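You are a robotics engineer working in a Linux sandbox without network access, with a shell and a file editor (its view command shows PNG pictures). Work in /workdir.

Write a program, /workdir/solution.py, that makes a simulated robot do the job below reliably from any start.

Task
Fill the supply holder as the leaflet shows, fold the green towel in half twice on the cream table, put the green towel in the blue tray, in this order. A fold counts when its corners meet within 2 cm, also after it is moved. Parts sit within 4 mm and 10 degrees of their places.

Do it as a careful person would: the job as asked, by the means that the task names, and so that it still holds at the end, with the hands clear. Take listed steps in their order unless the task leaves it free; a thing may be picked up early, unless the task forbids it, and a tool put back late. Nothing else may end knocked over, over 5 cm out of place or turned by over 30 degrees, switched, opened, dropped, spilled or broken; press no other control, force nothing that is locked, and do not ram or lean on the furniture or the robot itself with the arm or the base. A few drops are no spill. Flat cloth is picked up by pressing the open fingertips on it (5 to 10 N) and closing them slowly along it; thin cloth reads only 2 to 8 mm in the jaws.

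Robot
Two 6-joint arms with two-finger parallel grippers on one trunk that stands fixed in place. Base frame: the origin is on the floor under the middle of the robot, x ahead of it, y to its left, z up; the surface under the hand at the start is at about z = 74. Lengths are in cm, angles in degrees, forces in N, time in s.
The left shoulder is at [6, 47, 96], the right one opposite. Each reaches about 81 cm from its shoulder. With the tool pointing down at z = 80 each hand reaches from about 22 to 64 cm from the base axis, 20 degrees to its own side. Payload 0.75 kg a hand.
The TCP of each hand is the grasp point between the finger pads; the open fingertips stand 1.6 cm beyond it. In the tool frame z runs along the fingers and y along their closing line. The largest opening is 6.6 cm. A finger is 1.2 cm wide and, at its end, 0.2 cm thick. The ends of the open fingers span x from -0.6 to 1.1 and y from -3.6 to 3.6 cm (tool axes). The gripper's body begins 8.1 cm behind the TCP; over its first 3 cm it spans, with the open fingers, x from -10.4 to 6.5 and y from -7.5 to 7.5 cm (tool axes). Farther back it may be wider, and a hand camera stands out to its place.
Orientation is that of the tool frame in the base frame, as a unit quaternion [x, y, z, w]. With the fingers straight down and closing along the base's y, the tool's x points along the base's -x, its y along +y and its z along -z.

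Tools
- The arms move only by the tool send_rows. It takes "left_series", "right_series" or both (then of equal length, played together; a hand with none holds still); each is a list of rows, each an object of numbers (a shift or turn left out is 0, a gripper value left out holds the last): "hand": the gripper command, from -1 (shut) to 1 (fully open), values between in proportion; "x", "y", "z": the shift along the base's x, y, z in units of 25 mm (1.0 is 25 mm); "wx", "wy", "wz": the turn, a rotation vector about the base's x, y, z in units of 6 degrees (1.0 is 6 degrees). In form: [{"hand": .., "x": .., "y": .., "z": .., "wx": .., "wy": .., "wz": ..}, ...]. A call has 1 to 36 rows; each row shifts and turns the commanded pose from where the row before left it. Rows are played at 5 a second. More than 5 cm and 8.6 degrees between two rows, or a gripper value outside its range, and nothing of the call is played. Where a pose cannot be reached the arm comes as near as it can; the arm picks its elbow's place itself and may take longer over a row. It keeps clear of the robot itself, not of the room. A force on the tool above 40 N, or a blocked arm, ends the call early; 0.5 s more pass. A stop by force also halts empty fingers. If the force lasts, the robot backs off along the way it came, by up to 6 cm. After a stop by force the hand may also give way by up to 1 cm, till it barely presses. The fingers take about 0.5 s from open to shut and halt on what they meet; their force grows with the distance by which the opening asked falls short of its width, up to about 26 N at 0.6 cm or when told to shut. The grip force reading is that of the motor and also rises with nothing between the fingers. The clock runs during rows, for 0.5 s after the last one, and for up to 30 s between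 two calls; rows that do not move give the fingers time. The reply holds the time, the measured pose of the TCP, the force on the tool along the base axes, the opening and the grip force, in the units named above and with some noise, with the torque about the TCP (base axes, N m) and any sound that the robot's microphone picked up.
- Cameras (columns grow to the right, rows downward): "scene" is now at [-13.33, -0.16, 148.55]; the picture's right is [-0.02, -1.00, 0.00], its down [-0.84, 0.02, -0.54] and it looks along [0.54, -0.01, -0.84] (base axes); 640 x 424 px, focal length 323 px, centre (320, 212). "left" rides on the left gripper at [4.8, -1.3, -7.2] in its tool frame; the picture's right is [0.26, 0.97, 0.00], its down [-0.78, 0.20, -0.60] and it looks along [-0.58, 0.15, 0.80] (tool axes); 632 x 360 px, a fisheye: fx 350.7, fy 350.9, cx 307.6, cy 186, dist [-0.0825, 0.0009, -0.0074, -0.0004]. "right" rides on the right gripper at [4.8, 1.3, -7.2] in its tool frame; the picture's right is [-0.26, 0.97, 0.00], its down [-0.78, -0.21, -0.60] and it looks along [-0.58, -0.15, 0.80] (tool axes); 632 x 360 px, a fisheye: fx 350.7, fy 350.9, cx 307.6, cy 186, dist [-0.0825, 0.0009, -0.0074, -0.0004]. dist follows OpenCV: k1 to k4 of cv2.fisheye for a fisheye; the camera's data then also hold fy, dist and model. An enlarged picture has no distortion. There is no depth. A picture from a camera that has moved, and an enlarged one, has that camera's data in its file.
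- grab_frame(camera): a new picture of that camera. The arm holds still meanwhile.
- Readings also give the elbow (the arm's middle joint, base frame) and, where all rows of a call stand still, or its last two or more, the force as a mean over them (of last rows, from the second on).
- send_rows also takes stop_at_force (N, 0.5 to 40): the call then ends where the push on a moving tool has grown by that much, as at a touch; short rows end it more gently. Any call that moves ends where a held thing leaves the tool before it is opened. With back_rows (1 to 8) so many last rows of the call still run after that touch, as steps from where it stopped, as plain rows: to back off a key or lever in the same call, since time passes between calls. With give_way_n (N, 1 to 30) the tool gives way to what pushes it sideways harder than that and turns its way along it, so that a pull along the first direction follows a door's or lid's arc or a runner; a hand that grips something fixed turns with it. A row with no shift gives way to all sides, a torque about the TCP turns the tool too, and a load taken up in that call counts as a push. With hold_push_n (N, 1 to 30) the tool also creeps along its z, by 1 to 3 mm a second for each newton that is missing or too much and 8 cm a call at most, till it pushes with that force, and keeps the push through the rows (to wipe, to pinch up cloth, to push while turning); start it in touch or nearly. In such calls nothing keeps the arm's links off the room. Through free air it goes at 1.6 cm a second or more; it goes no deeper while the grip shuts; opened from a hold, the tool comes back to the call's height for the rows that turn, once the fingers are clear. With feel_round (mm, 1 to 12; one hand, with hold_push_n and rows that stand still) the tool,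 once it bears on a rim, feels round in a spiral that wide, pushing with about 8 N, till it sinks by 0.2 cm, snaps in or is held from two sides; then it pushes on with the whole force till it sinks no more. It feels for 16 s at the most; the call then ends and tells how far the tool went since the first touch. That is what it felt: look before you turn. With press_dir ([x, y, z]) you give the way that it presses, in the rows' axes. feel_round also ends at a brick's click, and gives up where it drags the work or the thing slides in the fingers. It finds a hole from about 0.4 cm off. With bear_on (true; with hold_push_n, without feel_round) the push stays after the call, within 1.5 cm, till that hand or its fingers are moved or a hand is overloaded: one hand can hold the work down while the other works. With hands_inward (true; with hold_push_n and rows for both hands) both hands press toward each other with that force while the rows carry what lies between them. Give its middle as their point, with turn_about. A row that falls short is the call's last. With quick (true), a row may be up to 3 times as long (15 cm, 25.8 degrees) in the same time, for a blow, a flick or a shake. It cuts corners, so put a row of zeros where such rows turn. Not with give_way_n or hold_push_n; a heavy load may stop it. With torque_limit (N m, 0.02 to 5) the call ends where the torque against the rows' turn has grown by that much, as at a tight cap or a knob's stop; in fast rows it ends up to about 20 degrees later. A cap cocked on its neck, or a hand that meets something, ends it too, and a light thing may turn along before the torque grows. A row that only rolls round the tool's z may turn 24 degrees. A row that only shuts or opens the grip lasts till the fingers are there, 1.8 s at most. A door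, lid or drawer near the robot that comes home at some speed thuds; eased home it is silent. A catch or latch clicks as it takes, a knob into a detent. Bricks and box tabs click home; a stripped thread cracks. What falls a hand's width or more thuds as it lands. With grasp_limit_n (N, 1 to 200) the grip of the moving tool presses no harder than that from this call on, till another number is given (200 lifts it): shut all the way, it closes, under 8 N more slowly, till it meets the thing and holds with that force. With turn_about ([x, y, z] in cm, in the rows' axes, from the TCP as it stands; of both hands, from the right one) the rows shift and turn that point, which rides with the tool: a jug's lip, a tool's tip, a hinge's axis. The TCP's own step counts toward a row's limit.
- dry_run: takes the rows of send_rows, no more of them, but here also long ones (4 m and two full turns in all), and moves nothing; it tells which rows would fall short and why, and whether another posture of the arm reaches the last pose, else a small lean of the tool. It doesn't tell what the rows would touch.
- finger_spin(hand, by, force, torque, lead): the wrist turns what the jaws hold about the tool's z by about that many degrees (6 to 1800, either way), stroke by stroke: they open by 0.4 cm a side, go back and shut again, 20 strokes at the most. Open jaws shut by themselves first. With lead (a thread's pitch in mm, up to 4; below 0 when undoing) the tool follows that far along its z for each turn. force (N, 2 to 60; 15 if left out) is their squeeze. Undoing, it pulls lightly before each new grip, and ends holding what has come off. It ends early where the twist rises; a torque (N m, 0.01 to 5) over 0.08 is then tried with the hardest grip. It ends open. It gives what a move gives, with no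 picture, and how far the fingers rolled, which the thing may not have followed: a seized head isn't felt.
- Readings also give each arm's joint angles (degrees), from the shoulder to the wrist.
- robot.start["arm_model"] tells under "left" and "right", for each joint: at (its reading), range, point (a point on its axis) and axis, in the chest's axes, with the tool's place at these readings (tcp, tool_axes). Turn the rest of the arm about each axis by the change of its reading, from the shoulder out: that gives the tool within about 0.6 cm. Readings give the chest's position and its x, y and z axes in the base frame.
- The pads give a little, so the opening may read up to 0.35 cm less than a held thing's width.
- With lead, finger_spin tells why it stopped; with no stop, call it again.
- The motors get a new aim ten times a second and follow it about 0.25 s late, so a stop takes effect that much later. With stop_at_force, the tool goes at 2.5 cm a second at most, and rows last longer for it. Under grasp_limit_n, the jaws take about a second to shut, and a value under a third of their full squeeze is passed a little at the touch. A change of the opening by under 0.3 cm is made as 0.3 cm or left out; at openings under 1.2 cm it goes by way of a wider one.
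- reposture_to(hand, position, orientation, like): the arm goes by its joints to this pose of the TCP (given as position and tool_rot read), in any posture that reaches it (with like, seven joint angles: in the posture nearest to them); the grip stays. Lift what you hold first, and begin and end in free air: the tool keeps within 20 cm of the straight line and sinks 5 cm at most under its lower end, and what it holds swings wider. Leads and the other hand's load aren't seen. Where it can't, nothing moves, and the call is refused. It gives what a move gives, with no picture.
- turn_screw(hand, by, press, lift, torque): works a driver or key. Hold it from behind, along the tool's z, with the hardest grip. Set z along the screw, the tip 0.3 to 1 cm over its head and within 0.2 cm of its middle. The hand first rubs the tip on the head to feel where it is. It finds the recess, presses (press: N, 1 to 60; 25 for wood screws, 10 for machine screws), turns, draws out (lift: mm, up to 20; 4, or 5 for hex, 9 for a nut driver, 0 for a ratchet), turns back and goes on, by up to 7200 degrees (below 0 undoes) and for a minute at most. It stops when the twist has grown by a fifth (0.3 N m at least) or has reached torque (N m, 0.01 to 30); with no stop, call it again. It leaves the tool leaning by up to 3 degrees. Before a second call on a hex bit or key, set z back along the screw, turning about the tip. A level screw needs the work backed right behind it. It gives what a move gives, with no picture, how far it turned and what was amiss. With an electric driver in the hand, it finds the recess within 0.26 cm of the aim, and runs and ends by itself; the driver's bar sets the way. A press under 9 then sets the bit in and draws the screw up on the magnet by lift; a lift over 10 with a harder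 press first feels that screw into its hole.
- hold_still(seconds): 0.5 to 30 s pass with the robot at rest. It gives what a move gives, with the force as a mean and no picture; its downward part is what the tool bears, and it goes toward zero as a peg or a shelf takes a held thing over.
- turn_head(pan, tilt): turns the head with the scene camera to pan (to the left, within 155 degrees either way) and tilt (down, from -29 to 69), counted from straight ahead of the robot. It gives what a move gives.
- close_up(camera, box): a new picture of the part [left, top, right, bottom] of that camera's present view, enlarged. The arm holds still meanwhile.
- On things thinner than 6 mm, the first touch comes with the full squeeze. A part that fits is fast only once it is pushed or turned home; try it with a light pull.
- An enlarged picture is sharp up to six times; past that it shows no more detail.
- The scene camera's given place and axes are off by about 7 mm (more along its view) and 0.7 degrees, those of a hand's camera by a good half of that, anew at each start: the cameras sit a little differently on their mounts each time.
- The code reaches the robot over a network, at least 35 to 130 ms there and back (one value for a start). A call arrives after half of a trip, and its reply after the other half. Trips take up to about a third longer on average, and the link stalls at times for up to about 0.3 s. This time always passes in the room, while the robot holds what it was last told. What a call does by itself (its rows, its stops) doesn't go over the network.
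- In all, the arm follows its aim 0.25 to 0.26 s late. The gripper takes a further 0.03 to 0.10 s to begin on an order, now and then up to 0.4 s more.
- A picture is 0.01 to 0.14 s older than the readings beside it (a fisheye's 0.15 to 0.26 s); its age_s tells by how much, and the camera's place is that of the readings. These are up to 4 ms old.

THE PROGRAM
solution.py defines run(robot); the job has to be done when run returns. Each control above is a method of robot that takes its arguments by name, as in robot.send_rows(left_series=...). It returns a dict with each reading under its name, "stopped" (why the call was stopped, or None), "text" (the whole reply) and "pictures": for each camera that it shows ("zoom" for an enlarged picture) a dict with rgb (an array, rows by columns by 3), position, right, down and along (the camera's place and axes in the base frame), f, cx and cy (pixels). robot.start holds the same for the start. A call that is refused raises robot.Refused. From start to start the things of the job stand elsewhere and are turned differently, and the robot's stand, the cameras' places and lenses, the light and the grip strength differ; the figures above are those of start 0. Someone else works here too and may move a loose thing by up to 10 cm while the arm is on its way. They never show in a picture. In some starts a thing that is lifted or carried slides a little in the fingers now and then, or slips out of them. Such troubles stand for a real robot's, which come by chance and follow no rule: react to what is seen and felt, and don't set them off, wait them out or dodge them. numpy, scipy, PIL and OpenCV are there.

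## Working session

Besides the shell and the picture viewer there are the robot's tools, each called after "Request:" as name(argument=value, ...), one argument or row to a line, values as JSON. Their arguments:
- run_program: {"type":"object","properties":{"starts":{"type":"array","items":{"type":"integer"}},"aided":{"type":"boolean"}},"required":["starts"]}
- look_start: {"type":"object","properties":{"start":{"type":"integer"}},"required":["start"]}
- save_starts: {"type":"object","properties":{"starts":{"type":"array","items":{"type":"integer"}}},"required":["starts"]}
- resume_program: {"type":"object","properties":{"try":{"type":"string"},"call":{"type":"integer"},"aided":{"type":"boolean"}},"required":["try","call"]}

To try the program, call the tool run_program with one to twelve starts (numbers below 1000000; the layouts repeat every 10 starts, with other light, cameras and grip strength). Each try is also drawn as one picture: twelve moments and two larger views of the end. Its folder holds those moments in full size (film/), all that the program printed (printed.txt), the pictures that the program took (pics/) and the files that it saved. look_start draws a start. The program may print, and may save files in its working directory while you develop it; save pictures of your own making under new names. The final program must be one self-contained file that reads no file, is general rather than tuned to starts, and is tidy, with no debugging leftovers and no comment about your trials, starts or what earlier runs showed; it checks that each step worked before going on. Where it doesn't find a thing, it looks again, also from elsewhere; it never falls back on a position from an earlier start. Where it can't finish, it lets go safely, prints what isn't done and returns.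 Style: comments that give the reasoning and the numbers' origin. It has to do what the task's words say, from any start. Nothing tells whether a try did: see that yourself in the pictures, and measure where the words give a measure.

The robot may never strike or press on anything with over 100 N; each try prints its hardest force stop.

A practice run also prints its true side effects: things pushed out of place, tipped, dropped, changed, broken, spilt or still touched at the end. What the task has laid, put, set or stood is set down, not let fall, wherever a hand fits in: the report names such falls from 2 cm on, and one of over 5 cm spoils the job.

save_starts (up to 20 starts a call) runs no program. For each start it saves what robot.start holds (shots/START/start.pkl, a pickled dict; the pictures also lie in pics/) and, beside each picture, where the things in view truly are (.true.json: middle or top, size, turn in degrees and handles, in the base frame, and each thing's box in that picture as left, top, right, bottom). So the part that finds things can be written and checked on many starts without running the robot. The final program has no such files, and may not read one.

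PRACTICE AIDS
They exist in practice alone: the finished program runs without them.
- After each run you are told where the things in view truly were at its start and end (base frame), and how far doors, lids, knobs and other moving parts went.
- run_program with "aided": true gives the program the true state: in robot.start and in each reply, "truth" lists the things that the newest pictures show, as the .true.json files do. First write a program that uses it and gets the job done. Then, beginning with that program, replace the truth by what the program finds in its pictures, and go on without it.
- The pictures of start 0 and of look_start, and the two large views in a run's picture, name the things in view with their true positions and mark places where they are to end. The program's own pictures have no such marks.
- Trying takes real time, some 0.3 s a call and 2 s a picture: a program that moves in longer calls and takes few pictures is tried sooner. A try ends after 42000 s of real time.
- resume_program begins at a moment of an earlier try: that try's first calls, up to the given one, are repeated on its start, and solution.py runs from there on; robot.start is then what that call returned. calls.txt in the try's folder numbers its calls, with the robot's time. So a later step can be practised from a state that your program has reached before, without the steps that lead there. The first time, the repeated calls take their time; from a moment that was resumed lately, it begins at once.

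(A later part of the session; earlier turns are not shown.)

```bash
cd /workdir && wc -l src/* && cat src/60_cloth.py
```

```text
   142 src/10_geometry.py
   360 src/15_things.py
   321 src/20_robot.py
   131 src/30_calib.py
   264 src/40_survey.py
   450 src/50_fill.py
   471 src/60_cloth.py
    37 src/90_main.py
  2176 total

# ---------------------------------------------------------------- folding the towel

# Above the usual 5 to 10 N: some of the push is lost to the joints' friction, and both fingers have to bear.
PRESS = 16
PINCH = 4.5   # opening for the first crease: wider, the fingers gather a lopsided double pleat; narrower, they slip
EMPTY = 0.12  # shut jaws that read less hold nothing: thin cloth reads 0.2 cm or more (task text)


def leaning(degrees):
    """The turn that leans a hand to the left."""
    return rot([-degrees, 0, 0])


ASIDE = np.array([28.0, -50.0, 100.0])   # where the right hand hides neither towel nor tray from the scene camera
SLANTED = leaning(20) @ DOWN   # the left hand leans away from the right one when both work on the towel


class Folder:
    """Folds the towel and takes it to the tray.

    The cloth is stiff and slippery: held by its corners it curls. So the first fold is made by lifting the
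    towel along the crease, and the second by carrying one end of the taut strip over to the other.
    """

    def __init__(self, rig, table_edge, tray):
        self.rig, self.arms = rig, (rig.left, rig.right)
        self.near = max(table_edge + 2.0, 32.0)   # the folded towel's near side: close to the robot, for its reach
        # Its middle after the first fold, so that a finger fits between its right end and the tray.
        self.middle = np.clip(tray.pos[1] + Tray.HALF[1] + 5 + TOWEL_SIZE[1] / 2, 0, 4)

    def carry(self, paths, speed=12):
        if not self.rig.move(paths, speed, cloth=True):
            raise Setback("the arm does not get through with the towel")
        log('  carried',[(a.pose()[0]-p[-1][0],a.width) for a,p in paths.items()]) #DEV

    def press(self, arms, rows=({},) * 6, **options):
        """Play rows for one or both hands while their fingertips bear on what is under them."""
        series = {f"{arm.side}_series": list(rows) for arm in arms}
        return self.rig.call("send_rows", **series, press_dir=[0, 0, -1],
                             **{"hold_push_n": PRESS, **options})["stopped"]

    def touch_down(self, goals, opening, **options):
        """Set the fingertips of one or both hands down at these (point, tool axes) and keep them pressed."""
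        for height, speed in ((2.2, 8), (1.1, 5)):
            self.rig.move({arm: [tips(point, height, axes)] for arm, (point, axes) in goals.items()}, speed, opening)
            opening = None
        self.press(goals, bear_on=True, **options)

    def level(self, arms):
        """Half a degree of tilt leaves one finger in the air; giving way to the torque brings both to bear."""
        self.press(arms, bear_on=True, give_way_n=3)
        log('  level',[(tipof(a),rotvec(a.pose()[1]@DOWN.T),a.reading('force'),a.reading('ft_torque')) for a in arms]) #DEV

    def close(self, arms, opening, steps=np.zeros((11, 6)), **options):
        """Shut the pressed fingers slowly, while the hand makes these steps (turn, shift)."""
        rest = list(zip(np.linspace(opening, 0, 12)[1:], steps))
        shift = np.sum(steps, axis=0)[3:]
        goal, way = arms[0].read_pose()[0] + shift, np.r_[0, 0, 0, unit(shift)]
        # The call ends early whenever the pleat gives, as if something had left the fingers: go on from there.
        while rest and self.press(arms, [{"hand": hand_value(w), **row(step)} for w, step in rest] + [{}],
                                  grasp_limit_n=200, **options):
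            log('  closing',self.rig.state['stopped'][:60],[a.width for a in arms]) #DEV
            rest = [(w, step) for w, step in rest[1:] if w < max(arm.width for arm in arms) - 0.1]
            # A stop also unwinds the soft arm, so the way that was lost is made up first.
            lost = (goal - arms[0].read_pose()[0]) @ way[3:] - sum(step @ way for _, step in rest)
            rest[:2] = [(w, step + np.clip(lost / 2, 0, 1) * way) for w, step in rest[:2]]
            log('  lost',lost,self.rig.state['stopped'][50:]) #DEV
        self.rig.call("send_rows", **{f"{arm.side}_series": [{"hand": -1}] for arm in arms})
        log('  shut',[(tipof(a),a.width,rotvec(a.pose()[1]@DOWN.T)) for a in arms]) #DEV
        self.check_held(arms)

    @staticmethod
    def check_held(arms):
        if min(arm.width for arm in arms) < EMPTY:
            raise Setback("the towel is not in the fingers")

    def sweep(self, seen, edge, inward, axes, pin, opening, thickness, wind):
        """Gather all layers at an edge: the outer finger slides on the bare table and pushes them against the
        inner one, which stands still on them, pin cm from the edge. Pinched from above, only the top layer
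        would come."""
        arm, across = self.rig.right, np.cross(inward, UP)
        tilts = np.minimum(np.degrees(np.arctan2(thickness, np.linspace(opening, 0, 12))), 8)
        def rep(name): #DEV
            t,R,w=tipof(arm),arm.pose()[1],arm.width; e=[t+sg*w/2*R[:,1]*np.sign(R[:,1]@inward) for sg in (1,-1)] #DEV
            log('  SW',name,'w',w,'tilt',round(float(rotvec(R@axes.T)@across),1),'in',round(float((e[0]-edge)@inward),2),'out',round(float((e[1]-edge)@inward),2),'F',round(-(inward@arm.reading('force')),1),arm.reading('force')[2],'T',round(-(across@arm.reading('ft_torque')),2)) #DEV
        point, tilted = edge + inward * (pin - opening / 2), rot(across * tilts[0]) @ axes
        arm.go(tips(point, 5.5, tilted), speed=17, opening=opening)
        check_unmoved(self.rig, seen.view, seen.outline, "green", "towel")
        self.touch_down({arm: (point, tilted)}, opening)
        self.level([arm])
        rep('level'); record(arm,'level',edge=edge,inward=inward) #DEV
        # The soft arm has to be wound up against the outer finger's friction, and tilted to keep that finger down.
        early = wind * (np.arange(11) < 3) / 3
        self.close([arm], opening, [np.r_[across * tilt, inward * (shift - TIP * np.radians(tilt))]
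                                    for tilt, shift in zip(np.diff(tilts) + 2 * early, opening / 22 + early)])
        rep('end'); record(arm,'shut') #DEV

    def let_out(self, way):
        """Undo a sweep: the inner finger pins the layers, so that none slips back while the hem unrolls."""
        arm = self.rig.right
        self.press([arm], [{}] * 6, hold_push_n=6, bear_on=True)
        record(arm,'pinned'); log('   tip',tipof(arm),arm.reading('force')) #DEV
        self.press([arm], [{"hand": hand_value(w), **row(np.r_[0, 0, 0, 0.5 * way])}
                           for w in np.linspace(1.2, 6.4, 6)] + [{}] * 2,
                   hold_push_n=6, bear_on=True)   # the hand moves as fast as that finger opens the other way
        record(arm,'opened'); log('   tip',tipof(arm),arm.reading('force'),self.rig.state['stopped']) #DEV
        tcp, axes = arm.pose()
        arm.go((tcp + 7 * UP, axes), (tcp + 14 * UP, axes), speed=15)

    def look(self, low, high):
        """What shows of the towel between these two corners on the table."""
        box = block(at(low, TABLE), at(high, TABLE + 3))
        return Towel(self.rig.zoom(box), box)

    def find(self, size, what):
        """The towel, which should now be about this long along x and y."""
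        towel = look_for(self.rig, find_towel, "the towel")
        log('SEEN',what,towel.size,towel.corners[:,:2].ravel(),cs(self.rig)); keept(towel); scene(self.rig,what,towel.view) #DEV
        if np.abs(towel.size - size).max() > 3.5:
            raise Trouble(f"the towel does not lie {what}: it measures {towel.size[0]:.0f} by {towel.size[1]:.0f} cm")
        return towel

    def pinch(self):
        """Pinch the flat towel on its long middle line, 3 cm from each end. Returns both (point, tool axes)."""
        right, towel = self.rig.right, self.find(TOWEL_SIZE, "flat")
        first_sighting(right, towel)
        for y in (-3, -15):   # the right arm's postures in the two later grasps
            xy = (max(self.near + 6, towel.middle[0] - 8), towel.middle[1] + y)
            right.go(right.reachable(xy, 14, DOWN), right.reachable(xy, 9, DOWN), speed=17)
            sight_towel(right, towel)
        ends = (towel.corners[0] + towel.corners[3]) / 2, (towel.corners[1] + towel.corners[2]) / 2
        along, goals = unit(ends[0] - ends[1]), {}
        ahead = np.cross(along, UP)
        for arm, end in zip(self.arms, ends):
            middle = np.mean([towel.edge(end - arm.sign * 2.7 * along, way) for way in (ahead, -ahead)], axis=0)
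            # Pressed down, the soft arm creeps 0.45 cm forward; the half degree relieves the nearer finger.
            goals[arm] = (middle - (0.1 + 0.1 * arm.sign) * ahead,
                          rot(0.5 * along) @ tool(heading(along) - 90 - arm.sign * 90))
        self.rig.move({arm: [tips(point, 14, axes), tips(point, 7, axes)]
                       for arm, (point, axes) in goals.items()}, 17, PINCH)
        for arm in self.arms:
            sight_towel(arm, towel)
        c0=corners(self.rig) #DEV
        self.rig.move({arm: [tips(point, 5, axes)] for arm, (point, axes) in goals.items()}, 17)
        self.touch_down(goals, PINCH)
        self.level(self.arms)
        self.close(self.arms, PINCH)
        scene(self.rig,'pinched',self.rig.zoom(block(towel.outline.min(0),towel.outline.max(0)+[0,0,3]))); log('PINCH',(corners(self.rig)-c0)[[0,3,1,2],0]) #DEV
        return goals

    def first_fold(self):
        """Lift the towel by its middle line till the halves hang together, and lay them down away from the robot."""
        goals = self.pinch()
        half = norm(self.arms[0].pose()[0] - self.arms[1].pose()[0]) / 2 + 0.1

        def over(arm, x, z, lean):   # x from the crease's place
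            return arm.reachable((self.near + 14 + x, self.middle + arm.sign * half), z,
                                 rot([0, lean, 0]) @ tool(-arm.sign * 90))

        lay = [(-21, 17, 0), (-21, 14.5, 0), (-12.3, 10.3, 6), (-7.3, 5, 12)]
        self.carry({arm: [tips(point, 6, axes), tips(point, 17, axes)] for arm, (point, axes) in goals.items()})
        scene(self.rig,'hanging',self.rig.zoom(np.mean([g[0] for g in goals.values()],0)+block([-6,-22,0],[6,22,19]))); c=corners(self.rig); log('HANG',c[3]-c[0],c[2]-c[1],[a.width for a in self.arms]) #DEV
        self.check_held(self.arms)
        self.carry({arm: [over(arm, *p) for p in lay] for arm in self.arms})
        self.carry({arm: [over(arm, -3.3, 2.5, 14), over(arm, -1.3, 1.8, 14)] for arm in self.arms})
        self.rig.call("send_rows", **{f"{arm.side}_series": [{"hand": hand_value(2.5)}, {}] for arm in self.arms})
        self.rig.move({arm: [over(arm, 2.7, 2.5, 10), over(arm, 2.7, 10, 0)] for arm in self.arms}, 14)
        self.retire()

    def retire(self):
        """Park both hands by way of the table's near side, well clear of the holder."""
        self.rig.move({arm: [arm.ready] for arm in self.arms}, 17)
        self.rig.park()

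    def smooth_crease(self):
        """The first crease stands as a stiff tube, which would buckle aside in the second fold: press it flatter."""
        strip = self.find(TOWEL_SIZE / [2, 1], "folded once")
        ahead, left = strip.axes.T[:2]
        self.rig.move({arm: [arm.ready] for arm in self.arms}, 17, FULL)
        for offsets in ((14, -5), (9.5, -9.5), (5, -14)):
            spots = [strip.edge(strip.middle + y * left, -ahead, 3) + 13.2 * ahead for y in offsets]
            goals = {arm: (spot, arm.reachable(spot, 2, tool(heading(ahead)))[1])
                     for arm, spot in zip(self.arms, spots)}
            above = {arm: [tips(spot, 5, axes)] for arm, (spot, axes) in goals.items()}
            self.rig.move(above, 17)
            self.touch_down(goals, None, hold_push_n=12)
            self.rig.move(above, 12)
        self.retire()

    def raise_end(self, strip):
        """Take the strip's right end and draw it up till the left end lies in front of the robot, where the
        right hand reaches it. Returns the strip's x and the hand's axes."""
        guide, arm = self.arms
        ahead, left = strip.axes.T[:2]
        # The strip is 13.8 cm wide. Held in its middle, the end stays flat; held off it, the longer side droops.
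        end = strip.edge(strip.edge(strip.corners[1] + 5 * ahead + 4 * left, -ahead) + 6.9 * ahead, -left)
        # A left fingertip rides on the other end, or its two layers would shift on each other as they are dragged.
        spot = strip.edge(strip.edge(strip.corners[0] + 5 * ahead - 4 * left, -ahead) + 6 * ahead, left) - 4 * left
        x = (spot[0] + 0.9 + end[0]) / 2
        # The lean that the far end of the fold needs is kept from the start, so that the held end stays level.
        back = rot([0, -arm.lean_for((x, 0.5), 0.5, DOWN), 0])
        pin = 5.05   # with less the lower layer slips out; with more the strip creases lengthwise
        self.rig.move({hand: [hand.ready] for hand in self.arms}, 17)
        self.sweep(strip, end, left, back @ tool(heading(ahead)), pin, opening=6.0, thickness=0.11, wind=0.15)
        slanted = guide.reachable((x, -4), 5, SLANTED)[1]
        guide.go(tips(spot, 12, slanted), tips(spot, 5, slanted), speed=17, opening=0)
        self.touch_down({guide: (spot, slanted)}, None, hold_push_n=6)
        log('  guide',tipof(guide)-spot,guide.reading('force'),'back',rotvec(back)) #DEV
        height, length = guide.fingertips()[2] - TABLE, spot[1] - end[1] - 5.3
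        # The guide's y, the held end's height, the length that the hanging curve takes up, and the hand's lean.
        path = ((12.5, 7, 3.5, -10), (3.5, 13, 5.8, -20), (-4, 17, 7.6, -15))
        self.carry({arm: [arm.reachable((x, y - length + less), z, leaning(lean) @ back @ DOWN)
                          for y, z, less, lean in path],
                    guide: [tips((x - 0.9, y), height, slanted) for y, *_ in path]}, speed=9)
        log('  guided',tipof(guide),guide.reading('force')) #DEV
        guide.go(tips(guide.fingertips(), 5, slanted), tips((x - 3, 10), 14, slanted), guide.ready, speed=17)
        snap(self.rig,'HUNG',np.array([x,-15,TABLE+4]),17) #DEV
        self.check_held([arm])
        return x, back @ DOWN

    def second_fold(self):
        """Raise the strip's right end, carry it over to the left end as that is seen to lie, and lay it on it."""
        arm = self.rig.right
        x, axes = self.raise_end(self.find(TOWEL_SIZE / [2, 1], "folded once"))
        region = (x - 13, -8), (x + 12, 8)
        tail = self.look(*region)
        log('dragged',0,cs(self.rig)); log('  seen',tail.corners[:,:2].ravel()); keept(tail) #DEV
        side = [tail.edge(tail.corners[0] + 5 * AHEAD - back * LEFT, -AHEAD, 0.5) for back in (1.5, 7)]
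        turn = np.clip(heading(side[0] - side[1]) - 91, -12, 12)   # the towel's own edge runs a degree askew
        ahead, left = rot([0, 0, turn]).T[:2]
        # The held end lands 0.6 cm beyond the hand's line, and more the more the drag has turned the tail.
        end = tail.edge(side[0] + (6.3 - 0.03 * turn) * ahead, left)
        log('  turn',round(turn,1),'end',end) #DEV

        def over(short, z, lean):
            return arm.reachable(end - short * left, z, rot([0, 0, turn]) @ leaning(lean) @ axes)

        # An arc that keeps the strip just slack.
        self.carry({arm: [over(19.3, 17, 0), over(12.3, 11, 10), over(6.9, 5.5, 10)]})
        self.carry({arm: [over(P['short'], 1.5, -2)]}, speed=8)   # the gathered hem unrolls over these last centimetres
        log('  down',tipof(arm)-end); scene(self.rig,'down',self.rig.zoom(end+block([-9,-14,0],[10,4,3]))) #DEV
        self.let_out(left)
        arm.go(over(22, 14, 0), speed=17, opening=0)
        snap(self.rig,'LET',end-8*LEFT,14) #DEV
        point = at(self.look(*region).corners[0] + 1.3 * ahead - 1.8 * left, TABLE)
        self.pat(point, DOWN, 7 * left)
        self.rig.park()

    def pat(self, point, axes, stroke):
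        """A grip leaves the layers' ends bent up: brush over them with this stroke and press them flat at the point."""
        arm, floor = self.rig.right, point[2] - TABLE
        log('  before pat',point,cs(self.rig)) #DEV
        arm.go(*(tips(point - stroke, floor + z, axes) for z in (9, 4)), speed=17, opening=0)
        arm.go(tips(point - stroke, floor + 2.3, axes), tips(point, floor + 1.4, axes), speed=5)
        self.press([arm], hold_push_n=6, bear_on=True)
        log('   pat',tipof(arm)-point,arm.reading('force')); record(arm,'pat') #DEV
        arm.go(tips(point, floor + 9, axes), speed=12)

    def set_on(self, spot, axes, slant=np.zeros(3)):
        """Press the open right hand on the folded towel, coming down with this shift over the last 2 cm."""
        arm, floor = self.rig.right, spot[2] - TABLE
        arm.go(tips(spot - slant, floor + 7, axes), speed=17, opening=FULL)
        arm.go(tips(spot - slant, floor + 3.2, axes), speed=8)
        arm.go(tips(spot, floor + 1.3, axes), speed=5)
        self.press([arm], hold_push_n=8, bear_on=True)
        self.press([arm], hold_push_n=8, bear_on=True, give_way_n=3)
        snap(self.rig,'pressed',spot+5*LEFT,14) #DEV

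    def slide(self, shift, turn=0.0):
        """Shift and turn the towel under that hand, and take the hand away. Pressed together, the layers move as one."""
        arm, rows = self.rig.right, min(int(norm(shift) / 0.6) + 3, 35)
        p0=tipof(arm) #DEV
        step = np.r_[0, 0, turn, shift + 0.6 * unit(shift)] / rows   # the soft arm trails by 0.6 cm
        self.press([arm], [row(step)] * rows + [{}], hold_push_n=8, bear_on=True)
        log('slid',shift,tipof(arm)-p0-shift,arm.reading('force'),self.rig.state['stopped']) #DEV
        tcp, axes = arm.pose()
        arm.go((tcp + 8 * UP, axes), (ASIDE, axes), speed=17)

    def line_up(self):
        """Slide the folded towel square in front of the robot, where the left hand can go all the way with it."""
        arm, pack = self.rig.right, self.find(TOWEL_SIZE / 2, "folded twice")
        spot = at(pack.middle, TABLE)
        goal = at([min(spot[0], self.near + 8), 1.5], TABLE)
        axes = arm.reachable(np.maximum(spot, goal), 0, tool(heading(pack.axes[:, 0])))[1]
        arm.go(arm.ready, tips(spot, 7, axes), speed=17, opening=FULL)
        check_unmoved(self.rig, pack.view, pack.outline, "green", "towel")
        self.set_on(spot, axes)
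        self.slide(goal - spot, -heading(pack.axes[:, 0]))

    def see_tray(self):
        return look_for(self.rig, find_tray, "the tray").levelled()

    def move_tray(self, goal):
        """Take the tray by the middle of a long wall, and lead it over the table till it has this pose."""
        arm, overview = self.rig.right, self.rig.zoom(OVERVIEW)
        tray = look_for(self.rig, find_tray, "the tray", overview).levelled()
        turn = heading(goal.axes[:, 0]) - heading(tray.axes[:, 0])

        def hold(share, z):
            now = tray.posed(tray.pos + share * (goal.pos - tray.pos), rot([0, 0, share * turn]) @ tray.axes)
            return tips(now.world([0, Tray.WALL / 2 - Tray.HALF[1], 0]), z, now.axes @ DOWN)

        for z in (14, 7):
            arm.go(hold(0, z), speed=17, opening=FULL)
            sight_thing(arm, arm.look(), tray, 1.2)
        rim = tray.world(block(at(-Tray.HALF, 0), at(Tray.HALF, 0)))
        check_unmoved(self.rig, overview, np.vstack([rim, rim + 3 * AHEAD]), "blue", "tray")   # its far wall hides 3 cm
        arm.go(hold(0, 5.5), hold(0, 1.7), speed=8, opening=2.4)
        arm.grip(0)
        log('  tray grip',arm.width,arm.reading('gripper_force'),tray.local(tipof(arm)),arm.reading('force')) #DEV
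        arm.go(*(hold(share, 2.0) for share in np.linspace(0, 1, 7)), hold(1, 1.7), speed=8)
        log('  tray led',arm.width,goal.local(tipof(arm)),rotvec(arm.pose()[1]@(goal.axes@DOWN).T),arm.reading('force'),self.rig.state['stopped']) #DEV
        snap(self.rig,'led',goal.pos,17); log('  true tray',truth(self.rig,'blue tray')) #DEV
        arm.grip(2.4)
        arm.go(hold(1, 7), hold(1, 14), (ASIDE, hold(1, 0)[1]), speed=15)
        tray = self.see_tray()
        log('TRAYMOVE',goal.local(tray.pos),heading(tray.axes[:,0])-heading(goal.axes[:,0]),truth(self.rig,'blue tray')) #DEV
        if norm(tray.pos - goal.pos) > 2 or norm(rotvec(tray.axes @ goal.axes.T)) > 7:
            raise Setback("the tray has not followed the hand")
        return tray

    def dock(self):
        """Bring the tray end on to the folded towel's closed end: crosswise it is too narrow for the towel."""
        pack = self.find(TOWEL_SIZE / 2, "folded twice")
        left = pack.axes[:, 1]
        # 4.5 cm of bare table are left between them for the fingers, and for lifting the end over the wall.
        return self.move_tray(Tray(pack.edge(pack.middle, -left) - (4.5 + Tray.HALF[0]) * left,
                                   pack.axes @ rot([0, 0, -90])))

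    def clamp(self):
        """Renew the left fingertip's push, which fades when the soft arm is moved."""
        self.press([self.rig.left], [{}] * 4, hold_push_n=10, bear_on=True)

    def lead_over(self, tray):
        """Lift the folded towel's closed end over the tray's wall, while a left fingertip clamps its corners."""
        (guide, arm), pack = self.arms, self.find(TOWEL_SIZE / 2, "folded twice")
        ahead, left = pack.axes.T[:2]
        spot = pack.edge(pack.edge(pack.corners[0] + 4 * ahead - 4 * left, -ahead) + 4 * ahead, left) - 2.8 * left
        wall = tray.world([-Tray.HALF[0], 0, 0])

        def beside(point, out):   # the point moved along the towel till it is this far outside that wall
            return point + (out - (point - wall) @ left) * left

        slanted = guide.reachable(beside(spot, 3), 1, leaning(26) @ DOWN)[1]
        guide.go(guide.ready, tips(spot, 12, slanted), tips(spot, 5, slanted), speed=17, opening=0)
        self.touch_down({guide: (spot, slanted)}, None, hold_push_n=10)
        log('  guide',tipof(guide)-spot,guide.reading('force')) #DEV
        square = tool(heading(ahead))
        arm.go(arm.ready, speed=17)
        self.sweep(pack, pack.edge(pack.middle + 0.3 * ahead, -left), left, square, 4.6,
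                   opening=5.3, thickness=0.5, wind=0.2)
        grip, clamp = arm.fingertips(), guide.fingertips()
        start, length = (grip - wall) @ left, (clamp - grip) @ left
        self.clamp()   # a stop by force in the sweep would have ended the guide's push
        inside = 1.5 - length
        arm.go(tips(grip - 0.2 * left, 1.6, square), speed=5)
        for _ in range(4):
            if arm.width < 0.45:
                break
            arm.grip(1.7)
            arm.go(tips(grip - 0.6 * left, max(arm.fingertips()[2] - TABLE + 0.5, 2.3), square), speed=5)
            arm.grip(0)
            log('  jiggled',arm.width,round(tipof(arm)[2]-TABLE,2)) #DEV
        self.check_held([arm])
        snap(self.rig,'freed',pack.middle,15) #DEV
        log('  start',start,length,guide.reading('force')) #DEV
        # The held end's distance from the wall, its height, the hand's lean, and the guide's distance.
        path = [(start - 0.7, 3.5, 0, start + length - 0.3), (start - 3, 8, -8, start + length - 4.2),
                (inside + 7, 8, -12, 8), (inside + 1.5, 5, -20, 4), (inside, 2.5, -25, 3), (inside, 0.6, -25, 3)]

        def follow(points):
            self.carry({arm: [tips(beside(grip, out), z, leaning(lean) @ square) for out, z, lean, _ in points],
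                        guide: [tips(beside(clamp, out), clamp[2] - TABLE, slanted) for *_, out in points]}, speed=7)
            log('  guided',(tipof(guide)-wall)@left,tipof(guide)[2]-clamp[2],guide.reading('force'),(tipof(arm)-wall)@left) #DEV

        follow(path[:2])
        self.check_held([arm])
        self.clamp()
        follow(path[2:])
        self.clamp()
        snap(self.rig,'in',wall,14) #DEV
        away = leaning(-25) @ square
        arm.send([{"hand": hand_value(w)} for w in (1.2, 1.6, 2.0, 2.4)] + [{}])
        arm.go(tips(beside(grip, inside - 3), 6, away), tips(beside(grip, inside - 8), 13, away), speed=12)
        snap(self.rig,'dropped',wall,14) #DEV

    def ends(self, tray):
        """How far the towel's two ends lie from the tray's left end, along its middle line."""
        box = tray.world(block([-12, -8, 0], [12, 8, 3]))
        pack, along = Towel(self.rig.zoom(box), box), tray.axes[:, 0]
        # On blue, the outline is drawn 0.7 cm too wide.
        return [tray.local(pack.edge(tray.pos, way * along, 3))[0] - 0.7 * way + Tray.HALF[0] for way in (-1, 1)]

    def draw_in(self, tray):
        """Press on what lies on the tray's floor and draw the rest after it."""
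        guide, arm = self.arms
        axes, along = tray.axes @ DOWN, tray.axes[:, 0]

        def on_floor(x):
            return tray.world([x - Tray.HALF[0], 0, Tray.FLOOR])

        end = self.ends(tray)[1]
        log('  end',-end) #DEV
        spot = on_floor(max(end - P['in'], 6.5))
        arm.go(tips(spot + 4 * along, 12, axes), speed=17, opening=FULL)
        self.set_on(spot, axes, -P['feed'] * along)
        point, slanted = guide.fingertips(), guide.pose()[1]
        guide.go(tips(point + LEFT, 5, slanted), tips(point + 10 * LEFT, 14, slanted), guide.ready, speed=17)
        self.slide((27.5 - end) * along)
        snap(self.rig,'drawn',tray.pos,15) #DEV

        def pat():
            pack = look_for(self.rig, find_towel, "the towel")
            point = at(pack.corners[0] + 1.5 * tray.axes[:, 1] + 2.3 * along, TABLE + Tray.FLOOR)
            local = tray.local(point); log('  patpoint',local,tray.local(corners(self.rig)[2])) #DEV
            if np.all(np.abs(tray.local(point)[:2]) < Tray.HALF - 2.3):   # never pat down on a wall
                self.pat(point, arm.reachable(point, 1, axes)[1], -1.5 * along)
            arm.go((ASIDE, axes), speed=17)

        tray = self.see_tray()
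        gap, end = self.ends(tray)
        log('  ENDS',gap,end,13-trel(self.rig)[1]) #DEV
        pat()
        snap(self.rig,'patted',tray.pos,15) #DEV
        gap, end = self.ends(tray)
        shift = gap - Tray.WALL + P['over']
        if P['sq'] == 'slide':
            self.set_on(on_floor(end - 6), axes)
            self.slide(-shift * along)
        else:
            behind = on_floor(min(end + 0.9, 24.2))
            arm.go(tips(behind, 9, DOWN), speed=17, opening=0)
            arm.go(tips(behind, 4, DOWN), tips(behind, 0.8, DOWN), speed=5)
            log('  behind',tray.local(tipof(arm)),arm.reading('force')) #DEV
            arm.go(tips(on_floor(end + 0.3 - shift), 0.9, DOWN), speed=3)
            log('  pushed',tray.local(tipof(arm))-tray.local(on_floor(end + 0.3 - shift)),arm.reading('force')) #DEV
            snap(self.rig,'pushed',tray.pos,15) #DEV
            arm.go(tips(on_floor(end + 1.3 - shift), 1.5, DOWN), tips(on_floor(end + 1.3 - shift), 9, DOWN), (ASIDE, axes), speed=12)
        snap(self.rig,'squared',tray.pos,15); log('  GAP',13-trel(self.rig)[1]) #DEV
        tray = self.see_tray()
        pat()
        snap(self.rig,'END',tray.pos,15) #DEV

    def transfer(self):
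        """Put the folded towel in the tray, which is fetched for that and then put back."""
        savecal(self.rig,edge=self.near-2); before(self) #DEV
        persist(self.rig, self.line_up)
        home = self.see_tray()
        t0=trayat(self.rig) #DEV
        try:
            tray = persist(self.rig, self.dock)
            persist(self.rig, self.lead_over, tray)
            self.draw_in(tray)
        finally:
            if not P.get('quick'): #DEV
                persist(self.rig, self.move_tray, home)
        self.rig.park()
        if P.get('quick'): raise Trouble('quick') #DEV
        scene(self.rig,'end',self.rig.zoom(home.world(block([-14,-11,0],[14,11,4])))); snap(self.rig,'END',home.pos,15); log('TRAY',trayat(self.rig)-t0,trel(self.rig)) #DEV

    def check_stowed(self):
        """The crease may stand 2.5 cm over the tray's wall, so the outlines are compared as the camera sees them."""
        tray = look_for(self.rig, find_tray, "the tray").levelled()
        towel = look_for(self.rig, find_towel, "the towel")
        room = tray.world(block(at(-Tray.HALF - 0.5, 0), at(Tray.HALF + 0.5, Tray.HEIGHT + 2.5)))
        hull = cv2.convexHull(towel.view.project(room).astype(np.float32))
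        inside = [cv2.pointPolygonTest(hull, uv, False) >= 0 for uv in towel.view.project(towel.outline).tolist()]
        log('STOWED',np.mean(inside),towel.size) #DEV
        if np.mean(inside) < 0.95:
            raise Trouble("the towel does not lie within the tray")
```

```bash
cd /workdir && cat dev/exp60.py && cat build.sh && cat src/90_main.py && cat dev/t9.py && cat dev/corners.py
```

```text
_run=run
def record(*a,**k): pass
def run(robot):
    P.update(draw(robot,feed=[1.5,2.5],sq=['slide','push'],over=[0.7,1.4],**{'in':[3.5,4.5]}),short=3.45,quick=1)
    log('VAR',P)
    cloth_only(); return _run(robot)
#!/bin/bash
# build.sh final | [CAL=file.pkl] build.sh [extra dev files...]: concatenates the sources into solution.py
cd /workdir
if [ "$1" = final ]; then cat src/*.py | python3 -c "
import sys
ded=None
for l in sys.stdin:
    ind=len(l)-len(l.lstrip())
    if l.rstrip().endswith('#DEV'):
        if l.split('#DEV')[0].rstrip().endswith(':'): ded=ind
        continue
    if ded is not None and l.strip() and ind>ded: l=l[4:]
    else: ded=None
    sys.stdout.write(l)" > solution.py
else cat src/*.py dev/devlib.py "$@" > solution.py; fi
if [ -n "$CAL" ]; then echo "CAL='$(base64 -w0 $CAL)'" >> solution.py; fi
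python3 -c "import ast;ast.parse(open('solution.py').read())"

# ---------------------------------------------------------------- the job

def survey(rig):
    """Clear the view, correct the scene camera, and find what stays put: holder, leaflet and table edge."""
    rig.park()
    rig.aim_head(*HEAD_VIEWS[0])
    overview = rig.zoom(OVERVIEW)
    holder, tray = look_for(rig, find_holder, "the holder", overview), look_for(rig, find_tray, "the tray", overview)
    holder = level_scene(rig, holder, tray, overview.pos)[0]
    overview = overview.moved(rig.scene_error, SCENE_PIVOT)
    seats, leaflet = look_for(rig, find_leaflet, "the leaflet", overview)
    table_edge = look_for(rig, find_table_edge, "the table's edge", overview)
    return Filler(rig, holder, leaflet, seats, table_edge), Folder(rig, table_edge, tray)


def run(robot):
    rig = Rig(robot)
    to_do = ["fill the holder", "fold the towel once", "fold it again", "put it in the tray"]
    try:
        filler, folder = survey(rig)
        persist(rig, filler.calibrate)
        if not SKIP_FILL: #DEV
            filler.fill()
        to_do.pop(0)
        persist(rig, folder.first_fold)
        to_do.pop(0)
        folder.smooth_crease()
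        persist(rig, folder.second_fold)
        to_do.pop(0)
        folder.transfer()
        folder.check_stowed()
        print("All done.")
    except (Trouble, robot.Refused) as trouble:
        log('TROUBLE',trouble) #DEV
        rig.withdraw()
        print(f"Stopped: {trouble}. Not done: {'; '.join(to_do)}.")
import glob,re,sys,numpy as np
def C(l):
    m=re.search(r'(\[[^\[\]]*\])\+(\[\[.*\]\]) max (\S+) top (\S+)',l); return (np.array(eval(m.group(2))),m.group(3),np.array(eval(m.group(1)))) if m else None
f=lambda c:' '.join('%4.1f'%v for v in c)
for n in sys.argv[1:]:
  for d in sorted(glob.glob(f'runs/{n}_*')):
    L=open(d+'/log.txt').read().split('\n'); g=lambda p,k=0:([l for l in L if p in l] or [''])[k]
    P=eval(g('VAR').split('VAR')[1]) if g('VAR') else {}
    num=lambda p:' '.join('%.1f'%float(x) for x in re.findall(r'-?\d+\.\d+',g(p,-1).split(p)[-1]))
    print(d[5:8],d[-3:],' '.join(f'{k}={v}' for k,v in P.items() if k not in('quick','slack','short')),f"jig{sum('jiggled' in l for l in L)} end",num('  end '),'| ENDS',num('ENDS'),'| GAP',num('GAP'),[l[:80] for l in L if ('SETBACK' in l or 'TROUBLE' in l) and 'quick' not in l] or '')
    print('    ',' | '.join(f"{k[-7:]} {f(c[0][:,1])} x{c[0][1][0]:4.1f} z{c[0][1][2]:4.1f} ={c[1]}" for k in('SEEN folded twice','SNAP patted','SNAP squared','SNAP END') for c in [C(g(k,0 if 'SEEN' in k else -1))] if c))
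import numpy as np,itertools,sys,json
def show(D):
    for s,c in D.items():
        c=np.array(c); d=lambda i,j:np.linalg.norm(c[i]-c[j]); h=lambda i,j:np.linalg.norm((c[i]-c[j])[:2])
        P=[(0,3),(1,2),(0,1),(3,2),(0,2),(1,3)]
        print(s,'3D',' '.join('%d%d:%.2f'%(i,j,d(i,j)) for i,j in P),'| max %.2f'%max(d(*p) for p in P),'level max %.2f'%max(h(*p) for p in P), 'rel y',(c[:,1]-c[0,1]).round(1),'x',(c[:,0]-c[0,0]).round(1))
```

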